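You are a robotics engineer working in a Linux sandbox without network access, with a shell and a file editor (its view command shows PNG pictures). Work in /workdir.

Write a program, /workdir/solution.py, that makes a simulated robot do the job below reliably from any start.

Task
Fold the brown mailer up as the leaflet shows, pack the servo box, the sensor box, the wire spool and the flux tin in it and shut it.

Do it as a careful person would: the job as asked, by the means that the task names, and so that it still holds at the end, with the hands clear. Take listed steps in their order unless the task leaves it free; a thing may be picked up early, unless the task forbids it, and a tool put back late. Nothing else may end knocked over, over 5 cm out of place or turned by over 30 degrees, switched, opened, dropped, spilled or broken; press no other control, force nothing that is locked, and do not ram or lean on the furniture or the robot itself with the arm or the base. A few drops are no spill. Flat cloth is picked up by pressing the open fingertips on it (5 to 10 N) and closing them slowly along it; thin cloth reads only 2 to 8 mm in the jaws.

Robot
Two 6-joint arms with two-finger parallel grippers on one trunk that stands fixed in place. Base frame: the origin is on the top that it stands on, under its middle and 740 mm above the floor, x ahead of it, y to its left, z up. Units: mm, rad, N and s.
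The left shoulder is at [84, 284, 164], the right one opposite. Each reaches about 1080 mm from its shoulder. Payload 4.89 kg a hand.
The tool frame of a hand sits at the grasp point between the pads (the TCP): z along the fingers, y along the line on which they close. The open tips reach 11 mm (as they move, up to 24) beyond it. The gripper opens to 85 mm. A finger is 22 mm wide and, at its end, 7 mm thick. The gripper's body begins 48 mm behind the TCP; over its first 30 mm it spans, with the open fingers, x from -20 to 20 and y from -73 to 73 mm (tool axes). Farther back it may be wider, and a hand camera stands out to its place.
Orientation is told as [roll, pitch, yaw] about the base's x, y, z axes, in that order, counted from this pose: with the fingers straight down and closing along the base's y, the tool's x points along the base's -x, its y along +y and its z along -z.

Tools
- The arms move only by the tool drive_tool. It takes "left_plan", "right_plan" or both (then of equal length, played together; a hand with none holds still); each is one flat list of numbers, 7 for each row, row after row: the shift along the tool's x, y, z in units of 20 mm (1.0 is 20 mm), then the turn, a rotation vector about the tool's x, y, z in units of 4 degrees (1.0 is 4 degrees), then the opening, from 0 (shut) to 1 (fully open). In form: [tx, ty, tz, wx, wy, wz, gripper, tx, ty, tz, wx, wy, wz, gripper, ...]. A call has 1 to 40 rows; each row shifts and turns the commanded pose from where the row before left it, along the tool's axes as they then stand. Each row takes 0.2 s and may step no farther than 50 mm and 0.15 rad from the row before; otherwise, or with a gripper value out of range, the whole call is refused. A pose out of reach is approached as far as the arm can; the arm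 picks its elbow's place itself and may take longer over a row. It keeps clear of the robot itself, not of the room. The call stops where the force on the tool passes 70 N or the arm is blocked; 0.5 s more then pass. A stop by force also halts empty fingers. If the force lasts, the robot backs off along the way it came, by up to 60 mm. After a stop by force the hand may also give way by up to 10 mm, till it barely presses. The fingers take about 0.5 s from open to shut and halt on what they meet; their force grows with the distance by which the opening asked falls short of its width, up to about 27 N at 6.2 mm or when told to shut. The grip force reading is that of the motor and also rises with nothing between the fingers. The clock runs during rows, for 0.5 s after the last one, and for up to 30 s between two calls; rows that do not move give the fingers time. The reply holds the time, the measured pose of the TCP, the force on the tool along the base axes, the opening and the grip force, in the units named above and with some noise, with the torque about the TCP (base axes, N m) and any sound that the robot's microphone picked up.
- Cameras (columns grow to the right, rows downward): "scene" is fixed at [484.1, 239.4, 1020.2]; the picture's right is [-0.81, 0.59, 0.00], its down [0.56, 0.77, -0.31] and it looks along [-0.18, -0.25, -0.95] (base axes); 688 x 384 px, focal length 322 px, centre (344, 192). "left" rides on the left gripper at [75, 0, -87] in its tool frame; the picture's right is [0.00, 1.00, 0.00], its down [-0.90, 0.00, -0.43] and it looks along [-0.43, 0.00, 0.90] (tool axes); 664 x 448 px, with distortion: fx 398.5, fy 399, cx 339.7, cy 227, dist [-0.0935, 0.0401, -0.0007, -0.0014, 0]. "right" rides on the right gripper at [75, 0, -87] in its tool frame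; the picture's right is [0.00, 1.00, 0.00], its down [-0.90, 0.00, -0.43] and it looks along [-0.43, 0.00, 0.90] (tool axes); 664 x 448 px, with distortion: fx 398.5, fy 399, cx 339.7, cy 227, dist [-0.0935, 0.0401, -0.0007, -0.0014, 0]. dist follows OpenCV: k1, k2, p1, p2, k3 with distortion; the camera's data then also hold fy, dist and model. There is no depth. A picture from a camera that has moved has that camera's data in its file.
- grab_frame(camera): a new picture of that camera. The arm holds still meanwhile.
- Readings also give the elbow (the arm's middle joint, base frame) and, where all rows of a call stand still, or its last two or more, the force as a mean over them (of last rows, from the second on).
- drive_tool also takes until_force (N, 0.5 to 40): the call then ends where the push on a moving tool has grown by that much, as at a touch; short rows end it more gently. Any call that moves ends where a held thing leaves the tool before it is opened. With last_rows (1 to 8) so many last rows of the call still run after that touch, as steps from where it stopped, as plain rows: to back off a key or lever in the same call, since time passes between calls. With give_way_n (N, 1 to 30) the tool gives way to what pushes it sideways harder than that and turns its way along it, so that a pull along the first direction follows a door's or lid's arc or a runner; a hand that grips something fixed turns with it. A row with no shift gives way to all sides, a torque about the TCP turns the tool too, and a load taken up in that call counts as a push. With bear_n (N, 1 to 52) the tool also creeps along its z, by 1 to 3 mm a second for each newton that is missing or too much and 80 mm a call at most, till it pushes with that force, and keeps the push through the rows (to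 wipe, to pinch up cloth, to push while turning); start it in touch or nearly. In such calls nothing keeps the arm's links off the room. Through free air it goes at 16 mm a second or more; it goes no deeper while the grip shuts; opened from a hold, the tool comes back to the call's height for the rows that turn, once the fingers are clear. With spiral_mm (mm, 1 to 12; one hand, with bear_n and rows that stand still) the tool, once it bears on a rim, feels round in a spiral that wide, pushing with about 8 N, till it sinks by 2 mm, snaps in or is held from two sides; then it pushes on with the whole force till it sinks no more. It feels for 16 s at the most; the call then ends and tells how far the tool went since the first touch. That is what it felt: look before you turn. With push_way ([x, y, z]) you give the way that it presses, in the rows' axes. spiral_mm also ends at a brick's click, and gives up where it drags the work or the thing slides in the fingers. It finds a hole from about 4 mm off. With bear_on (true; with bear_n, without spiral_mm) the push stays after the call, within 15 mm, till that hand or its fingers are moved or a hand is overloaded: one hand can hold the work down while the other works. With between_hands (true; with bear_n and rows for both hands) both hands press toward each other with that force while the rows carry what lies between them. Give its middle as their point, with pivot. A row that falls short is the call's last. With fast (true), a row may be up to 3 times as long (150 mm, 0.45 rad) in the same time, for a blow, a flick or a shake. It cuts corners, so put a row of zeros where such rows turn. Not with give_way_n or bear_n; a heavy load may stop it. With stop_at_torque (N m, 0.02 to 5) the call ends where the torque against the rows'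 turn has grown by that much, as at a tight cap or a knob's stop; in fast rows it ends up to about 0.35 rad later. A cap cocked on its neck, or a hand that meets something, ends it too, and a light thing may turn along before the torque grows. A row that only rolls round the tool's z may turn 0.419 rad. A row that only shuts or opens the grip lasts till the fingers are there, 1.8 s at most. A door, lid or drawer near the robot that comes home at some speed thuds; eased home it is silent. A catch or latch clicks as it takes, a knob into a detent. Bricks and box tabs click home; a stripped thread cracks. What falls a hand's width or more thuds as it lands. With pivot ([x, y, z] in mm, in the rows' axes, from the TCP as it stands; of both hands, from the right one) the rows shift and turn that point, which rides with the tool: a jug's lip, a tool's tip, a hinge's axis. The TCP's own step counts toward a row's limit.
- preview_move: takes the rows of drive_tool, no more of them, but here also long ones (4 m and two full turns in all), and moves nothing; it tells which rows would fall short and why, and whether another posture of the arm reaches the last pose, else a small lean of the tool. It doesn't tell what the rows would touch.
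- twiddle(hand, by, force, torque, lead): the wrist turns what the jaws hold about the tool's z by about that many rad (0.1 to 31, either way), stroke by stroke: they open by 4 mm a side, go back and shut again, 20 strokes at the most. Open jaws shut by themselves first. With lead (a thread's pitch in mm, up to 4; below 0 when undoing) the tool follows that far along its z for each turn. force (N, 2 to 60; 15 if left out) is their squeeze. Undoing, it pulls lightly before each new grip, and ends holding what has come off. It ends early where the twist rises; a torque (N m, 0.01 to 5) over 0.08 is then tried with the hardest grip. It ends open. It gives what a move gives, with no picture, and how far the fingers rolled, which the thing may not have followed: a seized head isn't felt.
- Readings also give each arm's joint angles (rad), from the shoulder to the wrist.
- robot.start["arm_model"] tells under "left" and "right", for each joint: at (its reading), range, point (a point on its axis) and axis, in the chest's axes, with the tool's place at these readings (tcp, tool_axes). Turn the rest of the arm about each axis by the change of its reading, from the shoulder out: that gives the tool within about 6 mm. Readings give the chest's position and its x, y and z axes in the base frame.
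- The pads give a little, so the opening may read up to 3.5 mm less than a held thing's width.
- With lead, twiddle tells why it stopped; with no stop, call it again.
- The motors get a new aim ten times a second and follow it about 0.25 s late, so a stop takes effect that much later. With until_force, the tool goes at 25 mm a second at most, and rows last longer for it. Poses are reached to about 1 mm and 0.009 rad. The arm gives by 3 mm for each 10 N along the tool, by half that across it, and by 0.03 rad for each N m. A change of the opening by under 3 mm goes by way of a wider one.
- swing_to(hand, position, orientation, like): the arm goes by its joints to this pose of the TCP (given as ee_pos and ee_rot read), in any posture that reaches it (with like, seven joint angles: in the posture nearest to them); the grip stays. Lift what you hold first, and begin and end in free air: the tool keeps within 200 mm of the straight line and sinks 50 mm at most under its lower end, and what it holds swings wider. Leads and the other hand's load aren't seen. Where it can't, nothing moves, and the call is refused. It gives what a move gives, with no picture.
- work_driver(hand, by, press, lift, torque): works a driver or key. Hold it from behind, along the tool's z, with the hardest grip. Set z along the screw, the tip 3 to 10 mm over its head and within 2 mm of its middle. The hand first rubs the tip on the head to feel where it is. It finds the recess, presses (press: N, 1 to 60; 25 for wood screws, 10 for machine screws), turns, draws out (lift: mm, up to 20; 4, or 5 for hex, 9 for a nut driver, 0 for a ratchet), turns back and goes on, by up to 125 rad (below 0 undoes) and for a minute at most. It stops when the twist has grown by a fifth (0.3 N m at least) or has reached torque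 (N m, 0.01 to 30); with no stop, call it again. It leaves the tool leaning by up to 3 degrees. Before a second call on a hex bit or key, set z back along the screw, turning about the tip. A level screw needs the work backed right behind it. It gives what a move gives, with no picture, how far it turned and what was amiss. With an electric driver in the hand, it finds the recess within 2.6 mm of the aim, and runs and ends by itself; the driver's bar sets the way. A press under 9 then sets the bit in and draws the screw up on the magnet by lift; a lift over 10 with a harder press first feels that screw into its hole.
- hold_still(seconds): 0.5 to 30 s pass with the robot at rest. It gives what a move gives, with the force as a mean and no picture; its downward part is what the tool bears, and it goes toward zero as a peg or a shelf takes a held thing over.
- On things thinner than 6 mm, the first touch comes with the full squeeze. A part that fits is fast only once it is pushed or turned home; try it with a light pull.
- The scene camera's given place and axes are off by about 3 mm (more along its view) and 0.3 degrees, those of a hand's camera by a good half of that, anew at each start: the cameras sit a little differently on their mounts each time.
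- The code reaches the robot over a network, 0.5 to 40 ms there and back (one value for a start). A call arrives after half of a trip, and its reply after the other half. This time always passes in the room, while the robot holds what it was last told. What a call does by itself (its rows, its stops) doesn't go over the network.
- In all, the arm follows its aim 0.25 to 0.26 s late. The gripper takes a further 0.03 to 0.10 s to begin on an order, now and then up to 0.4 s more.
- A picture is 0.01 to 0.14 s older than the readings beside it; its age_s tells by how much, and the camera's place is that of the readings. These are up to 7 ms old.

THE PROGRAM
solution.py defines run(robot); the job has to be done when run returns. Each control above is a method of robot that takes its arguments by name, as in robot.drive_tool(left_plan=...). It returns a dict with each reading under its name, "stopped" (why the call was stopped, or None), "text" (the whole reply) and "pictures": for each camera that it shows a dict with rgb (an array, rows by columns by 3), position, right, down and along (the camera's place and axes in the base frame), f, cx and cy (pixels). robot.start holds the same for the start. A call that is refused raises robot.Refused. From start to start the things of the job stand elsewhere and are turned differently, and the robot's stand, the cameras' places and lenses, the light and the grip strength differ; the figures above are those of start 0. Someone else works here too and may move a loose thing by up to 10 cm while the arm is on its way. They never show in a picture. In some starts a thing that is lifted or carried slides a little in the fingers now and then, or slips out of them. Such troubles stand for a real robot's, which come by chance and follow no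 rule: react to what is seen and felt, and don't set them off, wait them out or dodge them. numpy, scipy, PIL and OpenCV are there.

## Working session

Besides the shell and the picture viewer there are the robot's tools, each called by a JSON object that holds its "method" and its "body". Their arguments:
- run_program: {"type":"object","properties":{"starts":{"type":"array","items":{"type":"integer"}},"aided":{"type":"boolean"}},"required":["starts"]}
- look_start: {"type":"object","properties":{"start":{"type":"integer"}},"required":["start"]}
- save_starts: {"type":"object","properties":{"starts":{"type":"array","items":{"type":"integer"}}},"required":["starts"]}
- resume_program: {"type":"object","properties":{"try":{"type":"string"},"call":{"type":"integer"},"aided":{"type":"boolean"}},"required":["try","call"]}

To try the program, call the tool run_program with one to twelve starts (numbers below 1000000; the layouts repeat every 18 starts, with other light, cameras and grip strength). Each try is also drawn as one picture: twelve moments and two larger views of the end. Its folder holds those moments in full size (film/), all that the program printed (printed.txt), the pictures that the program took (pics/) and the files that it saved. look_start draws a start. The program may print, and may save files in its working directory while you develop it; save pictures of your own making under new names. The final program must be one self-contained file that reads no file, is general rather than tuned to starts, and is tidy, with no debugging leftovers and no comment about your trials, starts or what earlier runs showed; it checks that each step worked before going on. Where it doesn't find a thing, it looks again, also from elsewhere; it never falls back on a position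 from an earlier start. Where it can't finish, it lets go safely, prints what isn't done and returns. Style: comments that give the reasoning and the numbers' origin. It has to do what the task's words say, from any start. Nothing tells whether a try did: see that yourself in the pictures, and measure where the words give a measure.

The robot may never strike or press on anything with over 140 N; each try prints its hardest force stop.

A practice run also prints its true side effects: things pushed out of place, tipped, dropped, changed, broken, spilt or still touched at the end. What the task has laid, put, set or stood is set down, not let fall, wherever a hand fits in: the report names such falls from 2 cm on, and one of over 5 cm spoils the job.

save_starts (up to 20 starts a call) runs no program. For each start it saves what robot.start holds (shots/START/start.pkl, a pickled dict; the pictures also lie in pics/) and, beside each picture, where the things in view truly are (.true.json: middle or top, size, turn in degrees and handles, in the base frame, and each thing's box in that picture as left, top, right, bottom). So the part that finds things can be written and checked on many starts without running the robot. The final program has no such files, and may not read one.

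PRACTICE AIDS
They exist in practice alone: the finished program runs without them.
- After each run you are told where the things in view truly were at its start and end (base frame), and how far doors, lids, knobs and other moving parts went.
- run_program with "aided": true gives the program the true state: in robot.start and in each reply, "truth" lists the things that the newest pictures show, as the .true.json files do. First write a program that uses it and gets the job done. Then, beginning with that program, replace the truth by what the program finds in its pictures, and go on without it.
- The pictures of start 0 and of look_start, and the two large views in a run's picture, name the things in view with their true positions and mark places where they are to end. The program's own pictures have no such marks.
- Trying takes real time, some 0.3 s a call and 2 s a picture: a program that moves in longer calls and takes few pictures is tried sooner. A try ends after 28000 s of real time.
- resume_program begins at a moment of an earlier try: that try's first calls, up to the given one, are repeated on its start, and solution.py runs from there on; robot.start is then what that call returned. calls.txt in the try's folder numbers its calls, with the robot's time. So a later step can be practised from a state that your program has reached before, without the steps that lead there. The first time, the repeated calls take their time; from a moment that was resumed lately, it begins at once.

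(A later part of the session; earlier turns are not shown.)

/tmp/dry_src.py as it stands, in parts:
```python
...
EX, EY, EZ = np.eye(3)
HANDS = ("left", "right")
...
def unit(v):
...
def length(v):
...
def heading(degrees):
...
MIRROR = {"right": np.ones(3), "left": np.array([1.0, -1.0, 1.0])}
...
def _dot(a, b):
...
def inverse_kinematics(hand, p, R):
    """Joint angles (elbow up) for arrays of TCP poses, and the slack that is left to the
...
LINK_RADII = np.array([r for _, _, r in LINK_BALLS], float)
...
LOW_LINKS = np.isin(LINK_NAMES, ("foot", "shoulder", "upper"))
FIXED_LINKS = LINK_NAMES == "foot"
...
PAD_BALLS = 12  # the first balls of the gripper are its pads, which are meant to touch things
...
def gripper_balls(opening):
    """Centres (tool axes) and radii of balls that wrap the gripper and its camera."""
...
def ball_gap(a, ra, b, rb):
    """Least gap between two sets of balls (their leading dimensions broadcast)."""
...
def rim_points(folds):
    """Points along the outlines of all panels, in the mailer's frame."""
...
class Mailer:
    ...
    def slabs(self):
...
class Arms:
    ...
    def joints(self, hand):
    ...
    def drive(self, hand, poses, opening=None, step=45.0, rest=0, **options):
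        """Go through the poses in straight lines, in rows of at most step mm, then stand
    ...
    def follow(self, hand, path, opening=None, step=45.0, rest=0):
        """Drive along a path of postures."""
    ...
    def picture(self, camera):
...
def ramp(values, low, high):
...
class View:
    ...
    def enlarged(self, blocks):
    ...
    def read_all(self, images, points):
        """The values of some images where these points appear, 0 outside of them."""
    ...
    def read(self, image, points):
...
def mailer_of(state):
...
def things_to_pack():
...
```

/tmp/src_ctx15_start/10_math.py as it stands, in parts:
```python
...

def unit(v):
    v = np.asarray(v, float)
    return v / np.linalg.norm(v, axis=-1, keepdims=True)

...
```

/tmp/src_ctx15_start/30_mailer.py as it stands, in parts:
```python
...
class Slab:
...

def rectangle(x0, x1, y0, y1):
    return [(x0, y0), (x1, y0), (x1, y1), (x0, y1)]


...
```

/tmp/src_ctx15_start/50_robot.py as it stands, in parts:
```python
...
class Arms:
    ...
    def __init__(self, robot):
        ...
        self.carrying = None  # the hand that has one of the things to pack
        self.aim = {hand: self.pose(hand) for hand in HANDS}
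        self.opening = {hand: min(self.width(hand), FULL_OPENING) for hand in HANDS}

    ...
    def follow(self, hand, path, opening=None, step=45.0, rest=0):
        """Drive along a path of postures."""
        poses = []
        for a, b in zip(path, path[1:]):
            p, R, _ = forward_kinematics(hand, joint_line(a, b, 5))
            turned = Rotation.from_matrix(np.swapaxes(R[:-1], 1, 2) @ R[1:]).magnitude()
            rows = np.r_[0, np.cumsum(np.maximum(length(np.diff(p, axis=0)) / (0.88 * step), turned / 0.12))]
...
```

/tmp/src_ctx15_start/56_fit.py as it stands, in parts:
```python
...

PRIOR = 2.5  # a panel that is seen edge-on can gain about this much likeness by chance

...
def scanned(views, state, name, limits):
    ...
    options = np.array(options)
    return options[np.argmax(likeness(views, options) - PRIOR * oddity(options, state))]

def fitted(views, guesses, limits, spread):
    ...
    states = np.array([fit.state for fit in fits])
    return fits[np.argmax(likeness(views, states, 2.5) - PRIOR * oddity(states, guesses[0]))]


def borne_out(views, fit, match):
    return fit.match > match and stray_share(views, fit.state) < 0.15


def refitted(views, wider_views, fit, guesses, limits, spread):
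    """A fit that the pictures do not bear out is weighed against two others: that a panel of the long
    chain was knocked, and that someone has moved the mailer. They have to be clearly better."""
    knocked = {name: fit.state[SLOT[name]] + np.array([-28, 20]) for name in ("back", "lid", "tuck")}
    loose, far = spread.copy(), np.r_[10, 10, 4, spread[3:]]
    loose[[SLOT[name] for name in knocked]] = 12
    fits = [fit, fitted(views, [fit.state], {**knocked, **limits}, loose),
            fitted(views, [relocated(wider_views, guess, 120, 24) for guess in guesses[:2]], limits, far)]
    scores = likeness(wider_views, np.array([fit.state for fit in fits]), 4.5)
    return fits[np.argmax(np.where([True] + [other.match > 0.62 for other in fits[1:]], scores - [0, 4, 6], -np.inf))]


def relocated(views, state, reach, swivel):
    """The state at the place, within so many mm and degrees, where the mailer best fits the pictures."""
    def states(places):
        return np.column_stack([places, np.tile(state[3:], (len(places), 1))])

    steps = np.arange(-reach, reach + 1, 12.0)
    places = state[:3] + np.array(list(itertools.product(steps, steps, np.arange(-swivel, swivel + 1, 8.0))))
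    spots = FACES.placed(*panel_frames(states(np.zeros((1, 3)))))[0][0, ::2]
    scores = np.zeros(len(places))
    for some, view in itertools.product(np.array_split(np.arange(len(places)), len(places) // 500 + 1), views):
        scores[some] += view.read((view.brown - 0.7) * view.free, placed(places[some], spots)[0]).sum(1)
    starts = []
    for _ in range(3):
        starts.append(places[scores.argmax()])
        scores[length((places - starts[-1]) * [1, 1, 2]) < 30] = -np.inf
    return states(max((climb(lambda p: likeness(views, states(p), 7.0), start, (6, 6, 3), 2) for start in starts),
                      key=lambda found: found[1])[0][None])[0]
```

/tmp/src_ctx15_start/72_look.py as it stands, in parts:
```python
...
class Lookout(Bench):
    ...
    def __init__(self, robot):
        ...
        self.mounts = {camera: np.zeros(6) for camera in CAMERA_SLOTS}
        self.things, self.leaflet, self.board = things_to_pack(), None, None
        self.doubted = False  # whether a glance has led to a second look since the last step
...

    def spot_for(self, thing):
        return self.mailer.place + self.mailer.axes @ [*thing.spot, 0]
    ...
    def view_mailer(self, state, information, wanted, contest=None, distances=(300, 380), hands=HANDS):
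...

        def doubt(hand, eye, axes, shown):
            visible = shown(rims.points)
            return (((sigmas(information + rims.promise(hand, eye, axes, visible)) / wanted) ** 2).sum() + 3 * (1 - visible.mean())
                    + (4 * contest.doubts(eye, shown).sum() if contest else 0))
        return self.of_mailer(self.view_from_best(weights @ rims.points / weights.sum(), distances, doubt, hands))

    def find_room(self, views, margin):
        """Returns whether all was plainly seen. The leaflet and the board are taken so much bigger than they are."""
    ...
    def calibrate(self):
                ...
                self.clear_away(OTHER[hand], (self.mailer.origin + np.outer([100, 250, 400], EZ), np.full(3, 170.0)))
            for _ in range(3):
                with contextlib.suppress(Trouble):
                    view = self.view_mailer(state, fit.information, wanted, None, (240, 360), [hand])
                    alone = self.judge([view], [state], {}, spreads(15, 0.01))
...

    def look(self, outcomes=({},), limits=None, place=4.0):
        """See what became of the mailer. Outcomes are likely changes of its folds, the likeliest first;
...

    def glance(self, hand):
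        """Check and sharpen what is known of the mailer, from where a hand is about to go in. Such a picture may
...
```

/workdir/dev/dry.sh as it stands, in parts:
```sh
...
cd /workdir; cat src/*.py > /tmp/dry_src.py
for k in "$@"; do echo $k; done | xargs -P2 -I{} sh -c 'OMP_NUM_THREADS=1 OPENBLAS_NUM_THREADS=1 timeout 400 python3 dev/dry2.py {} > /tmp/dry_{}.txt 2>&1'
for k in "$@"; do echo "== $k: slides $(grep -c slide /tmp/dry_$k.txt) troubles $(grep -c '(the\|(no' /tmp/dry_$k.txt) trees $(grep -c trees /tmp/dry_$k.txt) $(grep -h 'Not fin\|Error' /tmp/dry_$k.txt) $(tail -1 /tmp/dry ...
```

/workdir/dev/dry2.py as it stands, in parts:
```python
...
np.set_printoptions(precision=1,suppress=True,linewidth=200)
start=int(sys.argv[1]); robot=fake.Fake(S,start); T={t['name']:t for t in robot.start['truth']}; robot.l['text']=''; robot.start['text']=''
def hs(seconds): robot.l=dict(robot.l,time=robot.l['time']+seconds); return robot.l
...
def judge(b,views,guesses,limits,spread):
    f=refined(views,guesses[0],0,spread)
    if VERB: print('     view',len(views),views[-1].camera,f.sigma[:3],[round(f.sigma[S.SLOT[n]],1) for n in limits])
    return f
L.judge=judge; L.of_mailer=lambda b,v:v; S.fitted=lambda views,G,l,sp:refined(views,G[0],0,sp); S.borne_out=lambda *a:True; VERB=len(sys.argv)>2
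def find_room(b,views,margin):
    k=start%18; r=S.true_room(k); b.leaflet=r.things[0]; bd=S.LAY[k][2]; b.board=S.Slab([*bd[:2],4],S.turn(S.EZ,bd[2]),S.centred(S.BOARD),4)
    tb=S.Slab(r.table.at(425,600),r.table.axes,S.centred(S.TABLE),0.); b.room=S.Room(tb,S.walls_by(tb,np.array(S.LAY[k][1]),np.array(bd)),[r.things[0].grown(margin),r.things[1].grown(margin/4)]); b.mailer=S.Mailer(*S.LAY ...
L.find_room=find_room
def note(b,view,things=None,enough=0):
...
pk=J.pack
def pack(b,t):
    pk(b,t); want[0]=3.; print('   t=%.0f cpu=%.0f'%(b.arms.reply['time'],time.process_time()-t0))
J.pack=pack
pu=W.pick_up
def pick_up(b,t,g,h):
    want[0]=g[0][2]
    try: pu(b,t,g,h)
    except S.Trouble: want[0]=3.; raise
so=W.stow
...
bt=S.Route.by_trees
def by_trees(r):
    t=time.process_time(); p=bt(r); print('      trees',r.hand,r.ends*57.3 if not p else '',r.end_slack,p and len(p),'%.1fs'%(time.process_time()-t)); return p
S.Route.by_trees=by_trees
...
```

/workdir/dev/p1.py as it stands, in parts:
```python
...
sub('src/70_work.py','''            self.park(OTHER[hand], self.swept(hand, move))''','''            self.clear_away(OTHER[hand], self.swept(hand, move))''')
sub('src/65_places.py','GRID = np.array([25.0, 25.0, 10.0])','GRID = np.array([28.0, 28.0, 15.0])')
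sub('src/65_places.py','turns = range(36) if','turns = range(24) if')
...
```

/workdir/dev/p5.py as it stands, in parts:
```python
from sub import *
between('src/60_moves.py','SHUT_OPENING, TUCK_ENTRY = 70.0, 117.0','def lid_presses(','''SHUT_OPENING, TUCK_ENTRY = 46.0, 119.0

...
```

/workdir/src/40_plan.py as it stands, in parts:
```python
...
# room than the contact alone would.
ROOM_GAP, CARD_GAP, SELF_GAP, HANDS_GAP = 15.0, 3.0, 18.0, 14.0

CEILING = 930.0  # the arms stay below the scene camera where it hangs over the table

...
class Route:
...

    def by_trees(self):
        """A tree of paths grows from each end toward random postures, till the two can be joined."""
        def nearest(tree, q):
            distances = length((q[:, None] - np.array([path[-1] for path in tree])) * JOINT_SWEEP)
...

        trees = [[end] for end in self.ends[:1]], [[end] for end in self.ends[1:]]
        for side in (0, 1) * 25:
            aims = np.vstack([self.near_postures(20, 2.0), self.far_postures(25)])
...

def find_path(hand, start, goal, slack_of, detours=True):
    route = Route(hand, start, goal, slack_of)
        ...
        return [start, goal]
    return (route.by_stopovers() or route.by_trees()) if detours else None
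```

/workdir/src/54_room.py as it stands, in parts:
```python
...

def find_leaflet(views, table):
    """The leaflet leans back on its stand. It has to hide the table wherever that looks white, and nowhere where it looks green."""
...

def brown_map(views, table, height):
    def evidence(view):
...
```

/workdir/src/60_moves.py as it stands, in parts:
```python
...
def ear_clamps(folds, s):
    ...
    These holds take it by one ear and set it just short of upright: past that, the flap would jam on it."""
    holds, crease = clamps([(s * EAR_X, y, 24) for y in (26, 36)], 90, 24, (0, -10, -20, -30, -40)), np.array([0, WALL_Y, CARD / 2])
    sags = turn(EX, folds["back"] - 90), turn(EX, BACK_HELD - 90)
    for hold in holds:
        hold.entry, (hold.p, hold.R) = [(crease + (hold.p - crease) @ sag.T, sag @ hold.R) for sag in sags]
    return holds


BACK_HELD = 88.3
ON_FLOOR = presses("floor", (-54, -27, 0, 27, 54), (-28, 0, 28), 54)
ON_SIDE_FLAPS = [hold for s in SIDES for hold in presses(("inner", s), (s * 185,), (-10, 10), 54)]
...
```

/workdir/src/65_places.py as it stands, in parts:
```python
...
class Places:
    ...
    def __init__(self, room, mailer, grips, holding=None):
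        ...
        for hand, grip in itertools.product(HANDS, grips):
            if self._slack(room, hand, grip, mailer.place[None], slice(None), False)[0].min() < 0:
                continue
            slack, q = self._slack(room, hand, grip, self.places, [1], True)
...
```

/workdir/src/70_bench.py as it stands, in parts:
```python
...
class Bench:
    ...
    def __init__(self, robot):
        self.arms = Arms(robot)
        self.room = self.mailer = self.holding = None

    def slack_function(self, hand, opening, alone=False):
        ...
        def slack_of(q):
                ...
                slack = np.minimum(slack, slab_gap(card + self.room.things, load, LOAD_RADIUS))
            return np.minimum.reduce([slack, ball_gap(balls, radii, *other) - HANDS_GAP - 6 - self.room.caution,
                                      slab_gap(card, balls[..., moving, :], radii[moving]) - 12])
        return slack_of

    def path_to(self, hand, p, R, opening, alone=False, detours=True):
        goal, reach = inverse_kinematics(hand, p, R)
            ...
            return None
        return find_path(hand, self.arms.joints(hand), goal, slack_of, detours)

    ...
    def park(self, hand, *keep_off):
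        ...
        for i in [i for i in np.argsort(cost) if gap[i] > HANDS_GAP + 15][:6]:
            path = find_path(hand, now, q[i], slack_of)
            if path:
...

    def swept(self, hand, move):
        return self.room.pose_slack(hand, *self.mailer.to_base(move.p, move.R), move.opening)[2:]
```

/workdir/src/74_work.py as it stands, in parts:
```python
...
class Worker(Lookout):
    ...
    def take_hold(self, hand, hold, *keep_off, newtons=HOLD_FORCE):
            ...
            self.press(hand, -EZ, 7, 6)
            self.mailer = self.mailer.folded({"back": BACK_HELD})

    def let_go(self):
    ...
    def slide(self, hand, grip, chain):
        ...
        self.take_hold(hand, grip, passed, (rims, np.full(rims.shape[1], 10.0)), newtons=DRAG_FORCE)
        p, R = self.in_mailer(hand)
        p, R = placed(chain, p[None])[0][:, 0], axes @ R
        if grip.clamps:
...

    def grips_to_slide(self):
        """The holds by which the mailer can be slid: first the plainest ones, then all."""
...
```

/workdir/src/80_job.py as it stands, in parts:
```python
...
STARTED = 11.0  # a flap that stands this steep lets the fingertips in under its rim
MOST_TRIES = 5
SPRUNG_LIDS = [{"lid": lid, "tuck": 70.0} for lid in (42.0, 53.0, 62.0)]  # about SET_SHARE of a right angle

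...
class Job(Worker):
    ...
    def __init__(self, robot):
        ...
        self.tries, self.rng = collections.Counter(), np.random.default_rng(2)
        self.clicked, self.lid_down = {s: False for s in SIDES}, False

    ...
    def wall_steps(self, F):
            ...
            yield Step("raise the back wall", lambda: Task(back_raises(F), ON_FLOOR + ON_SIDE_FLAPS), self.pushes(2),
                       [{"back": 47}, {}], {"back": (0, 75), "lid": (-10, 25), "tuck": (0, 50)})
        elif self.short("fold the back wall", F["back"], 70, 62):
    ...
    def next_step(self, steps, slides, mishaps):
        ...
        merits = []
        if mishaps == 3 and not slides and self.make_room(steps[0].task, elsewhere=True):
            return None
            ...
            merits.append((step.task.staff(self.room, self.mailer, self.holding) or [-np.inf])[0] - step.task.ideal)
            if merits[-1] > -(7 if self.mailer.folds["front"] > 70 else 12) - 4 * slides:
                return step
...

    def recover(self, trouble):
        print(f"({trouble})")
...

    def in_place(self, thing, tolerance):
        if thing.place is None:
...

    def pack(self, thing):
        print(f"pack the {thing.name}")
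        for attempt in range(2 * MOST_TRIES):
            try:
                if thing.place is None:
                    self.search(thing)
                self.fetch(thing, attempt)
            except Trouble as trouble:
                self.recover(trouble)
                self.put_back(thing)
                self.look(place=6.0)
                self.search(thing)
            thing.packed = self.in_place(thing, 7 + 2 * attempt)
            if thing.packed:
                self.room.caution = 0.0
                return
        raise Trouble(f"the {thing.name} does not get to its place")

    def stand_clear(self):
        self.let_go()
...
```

```bash
cd /workdir && pkill -f dry2.py; pkill -f dry.sh; pkill xargs; python3 - <<'E'
from dev.sub import *
# A. leaflet
between('src/54_room.py','def find_leaflet(','def brown_map','''def leaflet_points(across, up):
    """Points of the leaflet's face in its own frame, from shares of its width and its height."""
    return np.outer(np.ravel(across) - 0.5, EX) * LEAFLET_WIDTH + np.outer(up, LEAFLET_SLOPE) - LEAFLET_FOOT * EY


def find_leaflet(views, table):
    """The leaflet leans back on its stand. It has to hide the table wherever that looks white, and nowhere where it looks green."""
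    maps = []
    for view in views:
        rays = view.rays(4)
        on_table = view.enlarged(table.distance(view.eye + rays * (view.eye[2] / np.maximum(-rays[..., 2:], 1e-3))) < 1)
        green = view.green * view.free > 0.5
        table_light = np.median(view.light[green]) if green.sum() > 2000 else np.median(view.light) - 0.6
        white = (1 - view.green - view.brown) * ramp(view.light - table_light, 0.2, 0.45)
        maps.append(cv2.GaussianBlur(((white * on_table - 1.5 * view.green) * view.free).astype(np.float32), (0, 0), 3))

    def score(places, count):
        points, axes = placed(places, leaflet_points(*np.meshgrid(*[(np.arange(n) + 0.5) / n for n in (count + count // 3, count)])))
        normals, total = axes @ unit(np.cross(EX, LEAFLET_SLOPE)), 0
        for view, image in zip(views, maps):
            # Each point stands for as much of the table as its piece of the leaflet hides.
            rays = points - view.eye
            area = np.abs(_dot(rays, normals[:, None])) / length(rays) * np.minimum(view.eye[2] / np.maximum(-rays[..., 2], 1), 2) ** 2
            total = total + (view.read(image, points) * area).mean(1)
        return total

    spots = [table.at(x, y)[:2] for x in np.arange(-330, 331, 44) for y in np.arange(-400, 401, 50)]
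    facing = np.degrees(np.arctan2(*table.axes[1::-1, 0])) + 90
    places = np.array([(*spot, facing + side + off) for spot in spots for side in (0, 180) for off in range(-45, 46, 15)])
    starts = places[np.argsort(-score(places, 6))[:4]]
    place, cover = max((climb(lambda p: score(p, 18), start, (20, 20, 6)) for start in starts), key=lambda found: found[1])
    return climb(lambda p: leaflet_edges(views, p), place, (6, 6, 2))[0], cover


def leaflet_edges(views, places):
    """How sharply the table's green ends at the leaflet's edges, for an array of places."""
    total, along = 0, np.linspace(0.03, 0.97, 20)
    for by in (0.006, 0.012, 0.024):
        ends = [np.repeat([inset, 1 - inset], len(along)) for inset in (by, -by)]
        rims = [placed(places, leaflet_points(np.r_[along, along, end], np.r_[end, along, along]))[0] for end in ends]
        for view in views:
            (inside, inside_free), (outside, outside_free) = [view.read_all([view.green, view.free], rim) for rim in rims]
            total = total + ((outside - inside) * inside_free * outside_free).sum(1)
    return total


''')
sub('src/40_plan.py','''CEILING =''','''LEAFLET_GAP = 32.0  # for hands in travel: its upper corners are known to about 15 mm only
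CEILING =''')
sub('src/40_plan.py','''HANDS_GAP = 15.0, 3.0, 18.0, 14.0

''','''HANDS_GAP = 15.0, 3.0, 18.0, 14.0
''')
# trail
sub('src/40_plan.py','''    def by_trees(self):
        """A tree of paths grows from each end toward random postures, till the two can be joined."""
''','''    def by_trees(self, trail):
        """A tree of paths grows from each end toward random postures, till the two can be joined. An arm
        may always be able to go back the way it came, so the first tree begins with that trail."""
''')
sub('src/40_plan.py','''        trees = [[end] for end in self.ends[:1]], [[end] for end in self.ends[1:]]
''','''        trees = [[self.ends[0]]], [[self.ends[1]]]
        for q in reversed(trail):
            if self.clear(trees[0][-1][-1], q):
                trees[0].append(trees[0][-1] + [q])
''')
sub('src/40_plan.py','def find_path(hand, start, goal, slack_of, detours=True):','def find_path(hand, start, goal, slack_of, trail, detours=True):')
sub('src/40_plan.py','route.by_trees())','route.by_trees(trail))')
sub('src/40_plan.py','''An arm
        may always be able to go back the way it came, so''','''Out of
        a tight corner the way back is often the only one, so''')
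sub('src/40_plan.py','the first tree begins with that trail.','the first tree begins with the arm\'s trail.')
sub('src/50_robot.py','''        self.aim = {hand: self.pose(hand) for hand in HANDS}
''','''        self.trail = {hand: collections.deque(maxlen=30) for hand in HANDS}  # the postures passed in travel
        self.aim = {hand: self.pose(hand) for hand in HANDS}
''')
sub('src/50_robot.py','''        poses = []
        for a, b in zip(path, path[1:]):
''','''        poses = []
        self.trail[hand].extend(path)
        for a, b in zip(path, path[1:]):
''')
sub('src/70_bench.py','''            return np.minimum.reduce([slack, ball_gap(balls, radii, *other) - HANDS_GAP - 6 - self.room.caution,
''','''            outer = ~np.r_[np.zeros(len(radii) - len(LINK_RADII), bool), LOW_LINKS]
            return np.minimum.reduce([slack, ball_gap(balls, radii, *other) - HANDS_GAP - 6 - self.room.caution,
                                      (slab_gap([self.leaflet], balls[..., outer, :], radii[outer]) - LEAFLET_GAP) / 4 + 0 * slack,
''')
sub('src/70_bench.py',' / 4 + 0 * slack,',' / 4,')
sub('src/70_bench.py','self.room = self.mailer = self.holding = None','self.room = self.leaflet = self.mailer = self.holding = None')
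sub('src/72_look.py','self.things, self.leaflet, self.board = things_to_pack(), None, None','self.things, self.board = things_to_pack(), None')
sub('src/70_bench.py','goal, slack_of, detours)','goal, slack_of, self.arms.trail[hand], detours)')
sub('src/70_bench.py','find_path(hand, now, q[i], slack_of)','find_path(hand, now, q[i], slack_of, arms.trail[hand])')
E
sed -n 1,28p src/70_bench.py; sed -n 120,160p src/30_mailer.py
```

```text
# ---------------------------------------------------------------------------- getting about
LOAD_RADIUS = np.array([42.0])  # round the middle of the pads, enough for any of the things to pack


class Bench:
    """The robot at its table: gets the hands about."""

    def __init__(self, robot):
        self.arms = Arms(robot)
        self.room = self.leaflet = self.mailer = self.holding = None

    def slack_function(self, hand, opening, alone=False):
        other = self.arms.balls(OTHER[hand])
        other = [part[-len(LINK_RADII):][FIXED_LINKS] for part in other] if alone else other
        card = list(self.mailer.slabs().values()) if self.mailer else []

        def slack_of(q):
            slack, balls, radii = self.room.arm_slack(hand, q, opening)
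            moving = np.r_[np.ones(len(radii) - len(LINK_RADII), bool), ~FIXED_LINKS]
            if self.arms.carrying == hand:
                load = balls[..., :PAD_BALLS, :].mean(-2, keepdims=True)
                slack = np.minimum(slack, slab_gap(card + self.room.things, load, LOAD_RADIUS))
            outer = ~np.r_[np.zeros(len(radii) - len(LINK_RADII), bool), LOW_LINKS]
            return np.minimum.reduce([slack, ball_gap(balls, radii, *other) - HANDS_GAP - 6 - self.room.caution,
                                      (slab_gap([self.leaflet], balls[..., outer, :], radii[outer]) - LEAFLET_GAP) / 4,
                                      slab_gap(card, balls[..., moving, :], radii[moving]) - 12])
        return slack_of
    points = []
    for slab in fold_up(folds).values():
        corners = slab.corners()
        for a, b in zip(corners, np.roll(corners, -1, 0)):
            points += list(np.linspace(a, b, int(length(b - a) / 40) + 1, endpoint=False))
    return np.array(points)


def placed(places, points):
    """Points of the mailer's frame in the base frame, for an array of places (x, y, yaw)."""
    axes = Rotation.from_rotvec(np.radians(places[:, 2:]) * EZ).as_matrix()
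    return places[:, None] * [1, 1, 0] + points @ np.swapaxes(axes, 1, 2), axes


class Mailer:
    """Where the mailer stands on the table, and how far each crease is folded."""

    def __init__(self, x, y, yaw, folds=FLAT):
        self.origin, self.yaw, self.folds = np.array([x, y, 0.0]), wrap(yaw), dict(folds)
        self.place, self.axes = np.array([x, y, self.yaw]), turn(EZ, yaw)

    def moved(self, x, y, yaw):
        return Mailer(x, y, yaw, self.folds)

    def folded(self, changes):
        return Mailer(*self.origin[:2], self.yaw, {**self.folds, **changes})

    def slabs(self):
        return fold_up(self.folds, self.origin, self.axes)

    def to_base(self, p, R):
        return self.origin + p @ self.axes.T, self.axes @ R

    def from_base(self, p):
        return (p - self.origin) @ self.axes
```

```bash
cd /workdir && python3 - <<'E'
from dev.sub import *
between('src/70_bench.py','        def slack_of(q):','    def path_to(','''        gripper = np.zeros(len(gripper_balls(opening)[1]), bool)
        moving, outer = ~np.r_[gripper, FIXED_LINKS], ~np.r_[gripper, LOW_LINKS]

        def slack_of(q):
            slack, balls, radii = self.room.arm_slack(hand, q, opening)
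            if self.arms.carrying == hand:
                load = balls[..., :PAD_BALLS, :].mean(-2, keepdims=True)
                slack = np.minimum(slack, slab_gap(card + self.room.things, load, LOAD_RADIUS))
            # Work may lie closer to the leaflet than travel should, so a lack of that gap counts for less.
            past_leaflet = slab_gap([self.leaflet], balls[..., outer, :], radii[outer]) - LEAFLET_GAP
            return np.minimum.reduce([slack, ball_gap(balls, radii, *other) - HANDS_GAP - 6 - self.room.caution,
                                      np.maximum(past_leaflet, past_leaflet / 4),
                                      slab_gap(card, balls[..., moving, :], radii[moving]) - 12])
        return slack_of

''')
sub('src/70_bench.py','''if self.mailer else []

        gripper''','''if self.mailer else []
        gripper''')
sub('src/70_bench.py','''    def swept(self, hand, move):''','''    def go_home(self, hand):
        """Take an arm to a plain posture in open air on its own side, from which most ways are free."""
        arms, p = self.arms, HOMES * MIRROR[hand]
        q, reach = inverse_kinematics(hand, p, np.broadcast_to(TOOL_DOWN, (len(p), 3, 3)))
        slack_of = self.slack_function(hand, arms.opening[hand])
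        slack = np.minimum(slack_of(q), 100 * reach)
        for i in np.argsort(-slack)[:2]:
            path = slack[i] > 0 and find_path(hand, arms.joints(hand), q[i], slack_of, arms.trail[hand])
            if path:
                return arms.follow(hand, path)

    def swept(self, hand, move):''')
sub('src/70_bench.py','''of the things to pack

''','''of the things to pack
HOMES = np.array(list(itertools.product((150.0, 300, 450), (-280, -420, -560), (330, 430))))  # for the right hand

''')
# B. masks in the view planner
sub('src/72_look.py','''    def spot_for(self, thing):''','''    def telling(self, eye, shown):
        """Narrows a viewpoint's shown() to the points that of_mailer leaves in its picture."""
        return lambda points: shown(points) & ~(self.leaflet.met_by(eye, points) | self.board.met_by(eye, points))

    def spot_for(self, thing):''')
sub('src/72_look.py','''            visible = shown(rims.points)
''','''            shown = self.telling(eye, shown)
            visible = shown(rims.points)
''')
sub('src/72_look.py','''        for _ in range(3):
            view = self.view_from_best(box.origin + 75 * EZ, (300, 380), lambda hand, eye, axes, shown: 25 * contest.doubts(eye, shown)[possible].mean())
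''','''
        def doubt(hand, eye, axes, shown):
            return 25 * contest.doubts(eye, self.telling(eye, shown))[possible].mean()

        for _ in range(3):
            view = self.view_from_best(box.origin + 75 * EZ, (300, 380), doubt)
''')
sub('src/30_mailer.py','''

def rectangle(''','''
    def met_by(self, eye, points):
        """Which of the rays from an eye through some points meet this slab."""
        rays = points - eye
        share = (self.origin - eye) @ self.axes[:, 2] / (rays @ self.axes[:, 2] + 1e-9)
        return (share > 0) & (self.distance(eye + share[:, None] * rays) < 0)


def rectangle(''')
sub('src/56_fit.py','PRIOR = 2.5  # a panel that is seen edge-on can gain about this much likeness by chance','PRIOR = 2.5  # a panel that is seen edge-on can gain about this much likeness in each picture by chance')
sub('src/56_fit.py','- PRIOR * oddity(options, state)','- PRIOR * len(views) * oddity(options, state)')
sub('src/56_fit.py','- PRIOR * oddity(states, guesses[0])','- PRIOR * len(views) * oddity(states, guesses[0])')
# D. re-find
between('src/56_fit.py','def borne_out(',None,'''def borne_out(views, fit, match):
    return fit.match > match and stray_share(views, fit.state) < 0.15


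def pinned_down(fit):
    """Nothing speaks against a place that the pictures do not show at all, but nothing for it either."""
    return fit.match > 0.55 and fit.sigma[:2].max() < 3.5


def refitted(views, wider_views, fit, guesses, limits, spread):
    """A fit that the pictures do not bear out is weighed against two others: that a panel of the long
    chain was knocked, and that someone has moved the mailer. They have to be clearly better."""
    knocked = {name: fit.state[SLOT[name]] + np.array([-28, 20]) for name in ("back", "lid", "tuck")}
    loose, far = spread.copy(), np.r_[10, 10, 4, spread[3:]]
    loose[[SLOT[name] for name in knocked]] = 12
    steps = np.arange(-120, 121, 12.0)
    shifts = np.array(list(itertools.product(steps, steps, np.arange(-24, 25, 8.0))))
    fits = [fit, fitted(views, [fit.state], {**knocked, **limits}, loose),
            fitted(views, [relocated(wider_views, guess, guess[:3] + shifts) for guess in guesses[:2]], limits, far)]
    scores = likeness(wider_views, np.array([fit.state for fit in fits]), 4.5)
    return fits[np.argmax(np.where([True] + [other.match > 0.62 for other in fits[1:]], scores - [0, 4, 6], -np.inf))]


def relocated(views, state, places, tries=3):
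    """The state at or near that one of some places where the mailer best fits the pictures."""
    def states(places):
        return np.column_stack([places, np.tile(state[3:], (len(places), 1))])

    spots = FACES.placed(*panel_frames(states(np.zeros((1, 3)))))[0][0, ::2]
    scores = np.zeros(len(places))
    for some, view in itertools.product(np.array_split(np.arange(len(places)), len(places) // 500 + 1), views):
        scores[some] += view.read((view.brown - 0.7) * view.free, placed(places[some], spots)[0]).sum(1)
    starts = []
    for _ in range(tries):
        starts.append(places[scores.argmax()])
        scores[length((places - starts[-1]) * [1, 1, 2]) < 30] = -np.inf
    return states(max((climb(lambda p: likeness(views, states(p), 7.0), start, (6, 6, 3), 2) for start in starts),
                      key=lambda found: found[1])[0][None])[0]
''')
between('src/72_look.py','    def look(self','    def glance(','''    def look(self, outcomes=({},), limits=None, place=4.0, keenness=2.0):
        """See what became of the mailer. Outcomes are likely changes of its folds, the likeliest first; limits are the
        ranges of the creases that may have changed, first the one that matters most and should be seen to so many degrees."""
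        limits, guesses = limits or {}, [state_of(self.mailer.folded(changes)) for changes in outcomes]
        spread, views = spreads(place, 2.0, special={name: 12 for name in limits}), []
        wanted = spreads(0.9, np.inf, np.inf, {name: 5 if i else keenness for i, name in enumerate(limits)})
        wanted[CAMERA_SLOTS["scene"]] = np.inf
        fit, before = Fit(guesses[0], np.diag(spread ** -2.0), spread, 0.0), self.mailer
        try:
            for _ in range(3):
                self.adopt(fit.state)
                expected, *rivals = [np.r_[fit.state[:3], state[3:]] for state in guesses + [fit.state]]
                views.append(self.view_mailer(fit.state, fit.information, wanted, Contest(expected, rivals)))
                fit = self.judge(views, guesses, limits, spread)
                if fit.match > 0.75 and (fit.sigma < 2.6 * wanted).all() and (len(views) > 1 or oddity(fit.state, expected) < 0.5):
                    break
        finally:
            self.mailer = before
        if not pinned_down(fit):
            raise Lost("the mailer cannot be made out")
        self.adopt(fit.state)

    def seek_mailer(self):
        """Look all over the table for a mailer that is not where it should be."""
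        views, table = [self.view("scene")], self.room.table
        for y in (-350, 0, 350):
            with contextlib.suppress(Trouble):
                views.append(self.view_points(table.at(0, y) + np.vstack([ring(300, 0, 8), ring(120, 0, 8)]), (500, 600)))
        places = np.array([(*table.at(x, y)[:2], yaw) for x in range(-375, 376, 25) for y in range(-550, 551, 25)
                           for yaw in range(0, 360, 20)])
        self.adopt(relocated([self.of_mailer(view) for view in views], state_of(self.mailer), places, 10))

''')
sub('src/10_math.py','''

def unit(v):''','''

class Lost(Trouble):
    """The pictures do not show the mailer where it should be."""


def unit(v):''')
# C. back wall
sub('src/60_moves.py','''    holds, crease = clamps([(s * EAR_X, y, 24) for y in (26, 36)], 90, 24, (0, -10, -20, -30, -40)), np.array([0, WALL_Y, CARD / 2])
    sags = turn(EX, folds["back"] - 90), turn(EX, BACK_HELD - 90)
    for hold in holds:
        hold.entry, (hold.p, hold.R) = [(crease + (hold.p - crease) @ sag.T, sag @ hold.R) for sag in sags]
    return holds


BACK_HELD = 88.3
''','''    holds = clamps([(s * EAR_X, y, 24) for y in (26, 36)], 90, 24, (0, -10, -20, -30, -40))
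    for hold in holds:
        hold.entry, (hold.p, hold.R) = [with_back_wall(hold.p, hold.R, angle - 90) for angle in (folds["back"], BACK_HELD)]
    return holds


def with_back_wall(p, R, degrees):
    """Poses that ride along as the back wall is raised by so much."""
    crease, rise = np.array([0, WALL_Y, CARD / 2]), turn(EX, degrees)
    return crease + (p - crease) @ rise.T, rise @ R


BACK_HELD = 87.5  # a side flap passes between about 84 and 90 degrees
''')
sub('src/74_work.py','''            self.mailer = self.mailer.folded({"back": BACK_HELD})
''','''            self.set_back_wall(hand)

    def set_back_wall(self, hand):
        """The hand that has a back ear in its jaws turns the wall till the pictures show it at BACK_HELD."""
        for _ in range(3):
            self.mailer = self.mailer.folded({"back": BACK_HELD})
            lid = self.mailer.folds["lid"]
            self.look(limits={"back": (78, 97), "lid": (lid - 8, lid + 8)}, keenness=0.6)
            lack = BACK_HELD - self.mailer.folds["back"]
            if abs(lack) < 1.7:
                return
            self.arms.drive(hand, [self.mailer.to_base(*with_back_wall(*self.in_mailer(hand), lack))], step=2, rest=2)
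        self.mailer = self.mailer.folded({"back": BACK_HELD})
''')
between('src/74_work.py','''        p, R = self.in_mailer(hand)
        p, R = placed(chain''','    def grips_to_slide','''        start, (held, held_axes) = self.mailer.place, self.in_mailer(hand)
        p, R = placed(chain, held[None])[0][:, 0], axes @ held_axes
        try:
            if grip.clamps:
                self.arms.drive(hand, zip(p + EZ, R), step=18)
                self.arms.drive(hand, [(p[-1], R[-1])], rest=1)
            else:
                self.arms.drive(hand, zip(p, R), step=2.5, rest=2)
        finally:  # the mailer has come along as far as the hand got
            p, R = self.arms.aim[hand]
            yaw = np.degrees(np.arctan2(*(R @ held_axes.T)[1::-1, 0]))
            place = np.r_[(p - turn(EZ, yaw) @ held)[:2], yaw]
            self.mailer = self.mailer.moved(*place if grip.clamps else start + DRAG_SHARE * (place - start) * [1, 1, 0])
        if not grip.clamps:
            self.let_go()
            self.look(place=12.0)

''')
sub('src/65_places.py','''            if self._slack(room, hand, grip, mailer.place[None], slice(None), False)[0].min() < 0:
''','''            if holding != (hand, grip) and self._slack(room, hand, grip, mailer.place[None], slice(None), False)[0].min() < 0:
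''')
# E. job loop
sub('src/80_job.py','MOST_TRIES = 5\n','MOST_TRIES, MOST_MISHAPS = 5, 10\n')
sub('src/80_job.py','''[{"back": 47}, {}], {"back": (0, 75), "lid": (-10, 25), "tuck": (0, 50)})''','''[{"back": 44}, {}], {"back": (0, 75), "tuck": (0, 50)})''')
sub('src/80_job.py','''        self.clicked, self.lid_down =''','''        self.owed = None  # the arguments of a look that has to be taken before anything else is done
        self.clicked, self.lid_down =''')
sub('src/80_job.py','if mishaps == 3 and not slides and','if mishaps in (3, 6, 8) and not slides and')
sub('src/80_job.py','else 12) - 4 * slides:','else 12) - 4 * slides - mishaps:')
between('src/80_job.py','    def recover(self','    def in_place(','''    def recover(self, trouble, mishaps):
        """Get the hands off the mailer. If that has not helped before, the arms start afresh from plain postures."""
        print(f"({trouble})")
        self.room.caution = np.clip(self.room.caution + trouble.caution, -8, 15)
        self.owed = self.owed or dict(place=8.0)
        self.retreat()
        lost = isinstance(trouble, Lost)
        if mishaps % 2 == 0:
            for hand in HANDS + HANDS[:1]:
                with contextlib.suppress(Trouble):
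                    self.go_home(hand)
        if lost and mishaps > 1:
            self.seek_mailer()

    def catch_up(self):
        if self.owed:
            self.look(**self.owed)
            self.owed = None

    def carry_out(self, step):
        hand, move = self.prepare(step.task)
        print(step.name)
        self.tries[step.name] += 1
        # If the step is broken off, it is likeliest that nothing has changed.
        self.doubted, self.owed = False, dict(outcomes=step.outcomes[::-1], limits=step.limits, place=8.0)
        step.action(hand, move)
        self.owed = dict(outcomes=step.outcomes, limits=step.limits)
        self.catch_up()

    def fold(self, stage):
        slides = mishaps = 0
        while True:
            try:
                self.catch_up()
                steps = list(stage(self.mailer.folds))
                if not steps or self.tries[steps[0].name] >= MOST_TRIES:
                    break
                step = self.next_step([step for step in steps if self.tries[step.name] < MOST_TRIES], slides, mishaps)
                slides = 0 if step else slides + 1
                if step:
                    self.carry_out(step)
                    mishaps = self.room.caution = 0
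            except Trouble as trouble:
                slides, mishaps = 0, mishaps + 1
                if mishaps > MOST_MISHAPS:
                    raise
                self.recover(trouble, mishaps)
        if steps:
            raise Trouble(f"{MOST_TRIES} tries to {steps[0].name} failed")

''')
between('src/80_job.py','    def pack(self','    def stand_clear(','''    def pack(self, thing):
        print(f"pack the {thing.name}")
        for attempt in range(MOST_MISHAPS + 2):
            try:
                self.put_back(thing)
                if self.owed or thing.place is None:
                    self.catch_up()
                    self.search(thing)
                if not self.in_place(thing, 7 + 2 * attempt):
                    self.fetch(thing, attempt)
                thing.packed = self.in_place(thing, 7 + 2 * attempt)
            except Trouble as trouble:
                self.recover(trouble, attempt + 1)
            if thing.packed:
                self.room.caution = 0.0
                return
        raise Trouble(f"the {thing.name} does not get to its place")

''')
E
grep -n "def ring" -A4 src/*.py; cat src/58_things.py | sed -n 1,102p
```

```text
src/58_things.py:3:def ring(radius, z, count=20):
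src/58_things.py-4-    return np.array([radius * heading(angle) + z * EZ for angle in np.arange(count) * 360 / count])
src/58_things.py-5-
src/58_things.py-6-
src/58_things.py-7-def frame(half_x, half_y, z):

# ---------------------------------------------------------------------------- the things to pack
def ring(radius, z, count=20):
    return np.array([radius * heading(angle) + z * EZ for angle in np.arange(count) * 360 / count])


def frame(half_x, half_y, z):
    corners = np.array(rectangle(-half_x, half_x, -half_y, half_y))
    points = np.linspace(corners, np.roll(corners, -1, 0), 6, endpoint=False).reshape(-1, 2)
    return np.column_stack([points, np.full(len(points), z)])


class Thing:
    """A small box or a round thing, known by its colour: a hue and a least saturation in the plane of a
    View's two ratios. Its marks are rings of points that have to show that colour, or must not."""

    def __init__(self, name, size, hue, saturation, spot, coloured=None):
        self.name, self.size, self.hue, self.saturation, self.spot = name, np.array(size, float), hue, saturation, spot
        self.round, self.width, self.height = coloured is not None, size[0], size[2]
        self.place, self.foot, self.packed = None, BOARD_TOP, False
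        if self.round:  # only a ring of the top, between two radii, has the colour
            inner, outer = coloured
            marks = [(ring(outer - 1.5, self.height), 1), (ring(outer + 1.5, self.height), -1)]
            marks += [(ring(inner + 1.5, self.height), 1), (ring(inner - 1.5, self.height), -1)] * (inner > 0)
        else:
            marks = [(frame(*(self.size[:2] / 2 - 1.5 * sign), z), sign) for sign in SIDES for z in (0, self.height)]
        self.marks = np.vstack([points for points, _ in marks])
        self.signs = np.concatenate([np.full(len(points), sign) for points, sign in marks])

    def slab(self):
        outline = ring(self.width / 2, 0, 12)[:, :2] if self.round else centred(self.size)
        return Slab([*self.place[:2], self.foot + self.height / 2], turn(EZ, self.place[2]), outline, self.height / 2)

    def grips(self, leans=(0,)):
        """Ways to grip this thing, as (the camera's heading from the thing's own, lean toward it, width).
        Only an upright grip over a box's length is of use in the mailer."""
        sides = [(camera, self.width) for camera in (range(0, 360, 20) if self.round else (90, -90))]
        sides += [(camera, self.size[1]) for camera in (0, 180) if any(leans) and not self.round]
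        return [(camera, lean, width) for camera, width in sides for lean in leans]

    def gripped(self, camera, lean, width):
        """The tool's pose for a grip. Leaning pads reach past the middle, so that their lowest corners are there."""
        side = self.place[2] + camera
        R = tool_axes(side, lean, side)
        tips = np.r_[self.place[:2], self.foot + GRIP_HEIGHT + TIP[0] * abs(R[2, 0])] - 0.7 * TIP[0] * np.sign(lean) * heading(side)
        return tips - tip_reach(width) * R[:, 2], R

    def colour(self, view, pixel):
        """Where a view has this thing's colour, with the white label of a box filled in; a pixel is so many mm."""
        a, b = view.ratios[..., 0], view.ratios[..., 1]
        off_hue = np.abs(wrap(np.degrees(np.arctan2(b, a)) - self.hue[0]))
        image = ramp(off_hue, 1.3 * self.hue[1], self.hue[1]) * ramp(np.hypot(a, b), 0.8 * self.saturation, 1.2 * self.saturation)
        image = (image * view.free).astype(np.float32)
        return image if self.round else cv2.morphologyEx(image, cv2.MORPH_CLOSE, np.ones((int(9 / pixel) * 2 + 1,) * 2))

    def scores(self, view, image, points):
        """For arrays of marks: the share of the coloured ones that show the colour, less that of the others."""
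        values, free = view.read_all([image, view.free], points)
        shares = [(values * free)[..., side].sum(-1) / np.maximum(free[..., side].sum(-1), 0.6 * side.sum())
                  for side in (self.signs > 0, self.signs < 0)]
        return shares[0] - shares[1]

    def sought(self, view, support):
        """The best (score, place, foot) in a view. support gives the height of what lies under a point, or None off the table."""
        def on_plane(pixel, z):
            ray = (pixel - view.centre) / view.focal @ view.axes[:2] + view.axes[2]
            return view.eye + ray * (z - view.eye[2]) / min(ray[2], -0.05)

        pixel = length(on_plane(view.centre, self.height) - view.eye) / view.focal[0]
        image, best = self.colour(view, pixel), (0.0, None, None)
        _, _, sizes, middles = cv2.connectedComponentsWithStats((image > 0.5).astype(np.uint8))
        blobs = [i for i in np.argsort(-sizes[:, 4]) if i and sizes[i, 4] * pixel ** 2 > 80]
        for middle in middles[blobs[:5]]:
            foot = support(on_plane(middle, self.height + CARD))
            if foot is None:
                continue
            start = on_plane(middle, foot + self.height * (1 if self.round else 0.6))[:2]
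            places = [np.r_[start, yaw] for yaw in ([0] if self.round else range(0, 180, 45))]
            for blur in (3.0, 0.8):
                soft = cv2.GaussianBlur(image, (0, 0), max(blur / pixel, 0.5))
                score, place = max((climb(lambda p: self.scores(view, soft, placed(p, self.marks)[0] + foot * EZ), place,
                                          blur * np.array([1, 1, 0 if self.round else 3]), 2)[::-1] for place in places),
                                   key=lambda found: found[0])
                places = [place]
            best = max(best, (score, place, foot), key=lambda found: found[0])
        return best

    def slide_in(self, view, p, R):
        """How far this thing lies off the middle of the fingers that hold it, along the tool's x."""
        image, slides = self.colour(view, 0.3), np.arange(-14, 14.1, 0.5)
        marks = p + (tip_reach(self.width) + GRIP_HEIGHT) * R[:, 2] + self.marks @ np.array([R[:, 1], R[:, 0], -R[:, 2]])
        scores = self.scores(view, cv2.GaussianBlur(image, (0, 0), 3), marks + slides[:, None, None] * R[:, 0])
        return slides[np.argmax(scores - 0.005 * np.abs(slides))]


def things_to_pack():
    """The boxes lie side by side in the middle of the floor and go in first, for the fingers need
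    the room at their ends; the round things then stand there, and are held from front and back."""
    return [Thing("servo box", (52, 36, 18), (58, 32), 0.22, (0, -19)),
            Thing("sensor box", (50, 34, 17), (180, 24), 0.42, (0, 24)),
            Thing("wire spool", (38, 38, 18), (-99, 13), 0.55, (-51, 1), coloured=(13.7, 19)),
            Thing("flux tin", (39, 39, 17), (-42, 17), 0.33, (51, 1), coloured=(0, 17.7))]
```

```bash
cd /workdir && python3 - <<'E'
s=open('dev/dry2.py').read()
s=s.replace("start=int(sys.argv[1]);","start,seed=map(int,(sys.argv[1]+'.0').split('.')[:2]); rng=np.random.default_rng(seed*100+start); N=float(seed>0);")
s=s.replace("""    f=refined(views,guesses[0],0,spread)
""","""    g=guesses[0].copy(); g[:3]+=N*rng.normal(size=3)*[1.2,1.2,.6]
    for n in list(limits)[:1]: g[S.SLOT[n]]+=N*rng.normal()*(1 if len(limits)==2 and 'lid' in limits and 'back' in limits else 2)
    if N and 'back' not in limits and 65<g[S.SLOT['back']]<82: g[S.SLOT['back']]=rng.uniform(70.5,80)
    if N and not b.holding and len(views)==1 and limits and rng.random()<.05:
        for _ in range(20):
            h=g.copy(); h[:3]+=np.r_[S.heading(rng.uniform(0,360))[:2]*rng.uniform(30,100),rng.uniform(-10,10)]; m=S.mailer_of(h)
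            if b.room.card_slack(m.origin+S.rim_points(m.folds)@m.axes.T)>-5 and b.room.on_table(m.origin)>80 and min(S.slab_gap(list(m.slabs().values()),*b.arms.balls(k)) for k in S.HANDS)>10: print('   MOVED',h[:3]-g[:3]); g=h; break
    f=refined(views,g,0,spread)
""")
s=s.replace("S.fitted=lambda views,G,l,sp:refined(views,G[0],0,sp);","S.fitted=lambda views,G,l,sp:refined(views,G[0]+np.r_[N*rng.normal(size=3)*[.8,.8,.4],np.zeros(len(G[0])-3)],0,sp);")
s=s.replace("    k=start%18; r=S.true_room(k);","    k=start%18; r=S.true_room(k)\n    for sl in r.things+[r.table]: sl.__init__(sl.origin+N*rng.normal(size=3)*[4,4,0],sl.axes,sl.outline,sl.half)\n    pass;")
s=s.replace("""def pack(b,t):
""","""def pack(b,t):
    if N and rng.random()<.3:
        was=t.place.copy(),t.foot
        for _ in range(30):
            t.place=was[0]+np.r_[S.heading(rng.uniform(0,360))[:2]*rng.uniform(30,100),rng.uniform(-30,30)]; ar=t.place*[1,1,0]+S.ring(36,0,8); ft={b.support(p) for p in ar}
            if ft in({0.},{S.BOARD_TOP}) and S.slab_gap([o.slab() for o in b.things if o is not t]+list(b.mailer.slabs().values())+[b.leaflet],ar+10*S.EZ,0)>5 and np.hypot(t.place[0]-60,abs(t.place[1])-420)>120: t.foot=ft.pop(); print('   MOVED',t.name,t.place,t.foot); break
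        else: t.place,t.foot=was
""")
s=s.replace("def by_trees(r):\n    t=time.process_time(); p=bt(r);","def by_trees(r,tr):\n    t=time.process_time(); p=bt(r,tr);")
open('dev/dry2.py','w').write(s)
E
sed -i 's/timeout 400/timeout 500/; s/(the\\|(no/^(/' dev/dry.sh; time dev/dry.sh 1.1 11.1 0.1 8.1 16.1 14.1 15.1 10.1
```

```text
== 1.1: slides 9 troubles 0 trees 1  END t=1034 cpu=66 pics=88
== 11.1: slides 7 troubles 17 trees 2 Not finished: the hands find no way to fold the front wall. END t=439 cpu=90 pics=57
== 0.1: slides 5 troubles 0 trees 1  END t=888 cpu=46 pics=81
== 8.1: slides 11 troubles 0 trees 1  END t=1048 cpu=70 pics=92
== 16.1: slides 12 troubles 0 trees 0  END t=1071 cpu=65 pics=96
== 14.1: slides 12 troubles 0 trees 4  END t=1080 cpu=72 pics=90
== 15.1: slides 8 troubles 0 trees 3  END t=986 cpu=57 pics=85
== 10.1: slides 7 troubles 0 trees 6  END t=992 cpu=59 pics=83
real	4m57.622s
user	8m47.155s
sys	0m7.569s
```

```bash
cd /workdir && cut -c1-200 /tmp/dry_11.1.txt; grep -h trees /tmp/dry_1[045].1.txt | head
```

```text
   slide left drag [123.3  78.9 -87.8] [ 11.3 120.9 -87.8] 9
   t=66 cpu=6 -1.9/-1.4 left start the tuck flap
   slide left drag [ 52.5 121.8 -89.2] [ 24.5 121.8 -89.2] 3
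   t=117 cpu=11 -1.0/-0.0 left start the front wall
   t=138 cpu=13 -11.7/-0.0 right raise the back wall
   slide right drag [ 25.9 120.6 -88.2] [277.9 162.6 -88.2] 23
(the hands find no way to fold the front wall)
   slide right drag [ 54.1 206.3 -87.2] [ 40.1  38.3 -87.2] 13
(the hands find no way to fold the front wall)
      trees left  [0. 0.] 4 0.5s
(the hands find no way to fold the front wall)
(the hands find no way to fold the front wall)
   slide right drag [ 14.3 141.3 -87.7] [ 42.3  29.3 -87.7] 9
   slide right drag [ 16.8  83.7 -88.3] [ 44.8  27.7 -88.3] 5
(the hands find no way to fold the front wall)
(the hands find no way to fold the front wall)
      trees left  [0. 0.] 3 0.3s
(the hands find no way to fold the front wall)
   slide left drag [ 16.   74.3 -90.3] [ 44.   32.3 -90.3] 4
   t=329 cpu=76 8.2/-0.4 right fold the back wall
(the hands find no way to fold the front wall)
(the hands find no way to fold the front wall)
(the hands find no way to fold the front wall)
(the hands find no way to fold the front wall)
(the hands find no way to fold the front wall)
(the hands find no way to fold the front wall)
(the hands find no way to fold the front wall)
(the hands find no way to fold the front wall)
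(the hands find no way to fold the front wall)
(the hands find no way to fold the front wall)
Not finished: the hands find no way to fold the front wall.
Not packed: servo box, sensor box, wire spool, flux tin
The mailer is not known to be shut.
END t=439 cpu=90 pics=57
   t=112 cpu=4 -7.4/-1.4 left       trees right  [0. 0.] 3 0.5s
      trees right  [0. 0.] 4 0.2s
   t=292 cpu=24 -1.7/-1.5 right       trees right  [0. 0.] 5 0.3s
   t=381 cpu=32 -2.9/-1.5 right       trees left  [0. 0.] 3 0.6s
      trees left  [-40.5   0. ] 4 0.3s
   t=908 cpu=57 -5.6/-3.4 left       trees right  [0. 0.] 4 0.2s
      trees right  [0. 0.] 4 0.3s
   t=168 cpu=22 -1.4/-1.4 left       trees right  [0. 0.] 3 0.2s
   t=324 cpu=34 -4.1/-3.7 right       trees right  [0. 0.] 5 0.4s
   t=441 cpu=44 -4.7/-3.7 right       trees left  [0. 0.] 3 0.2s
```

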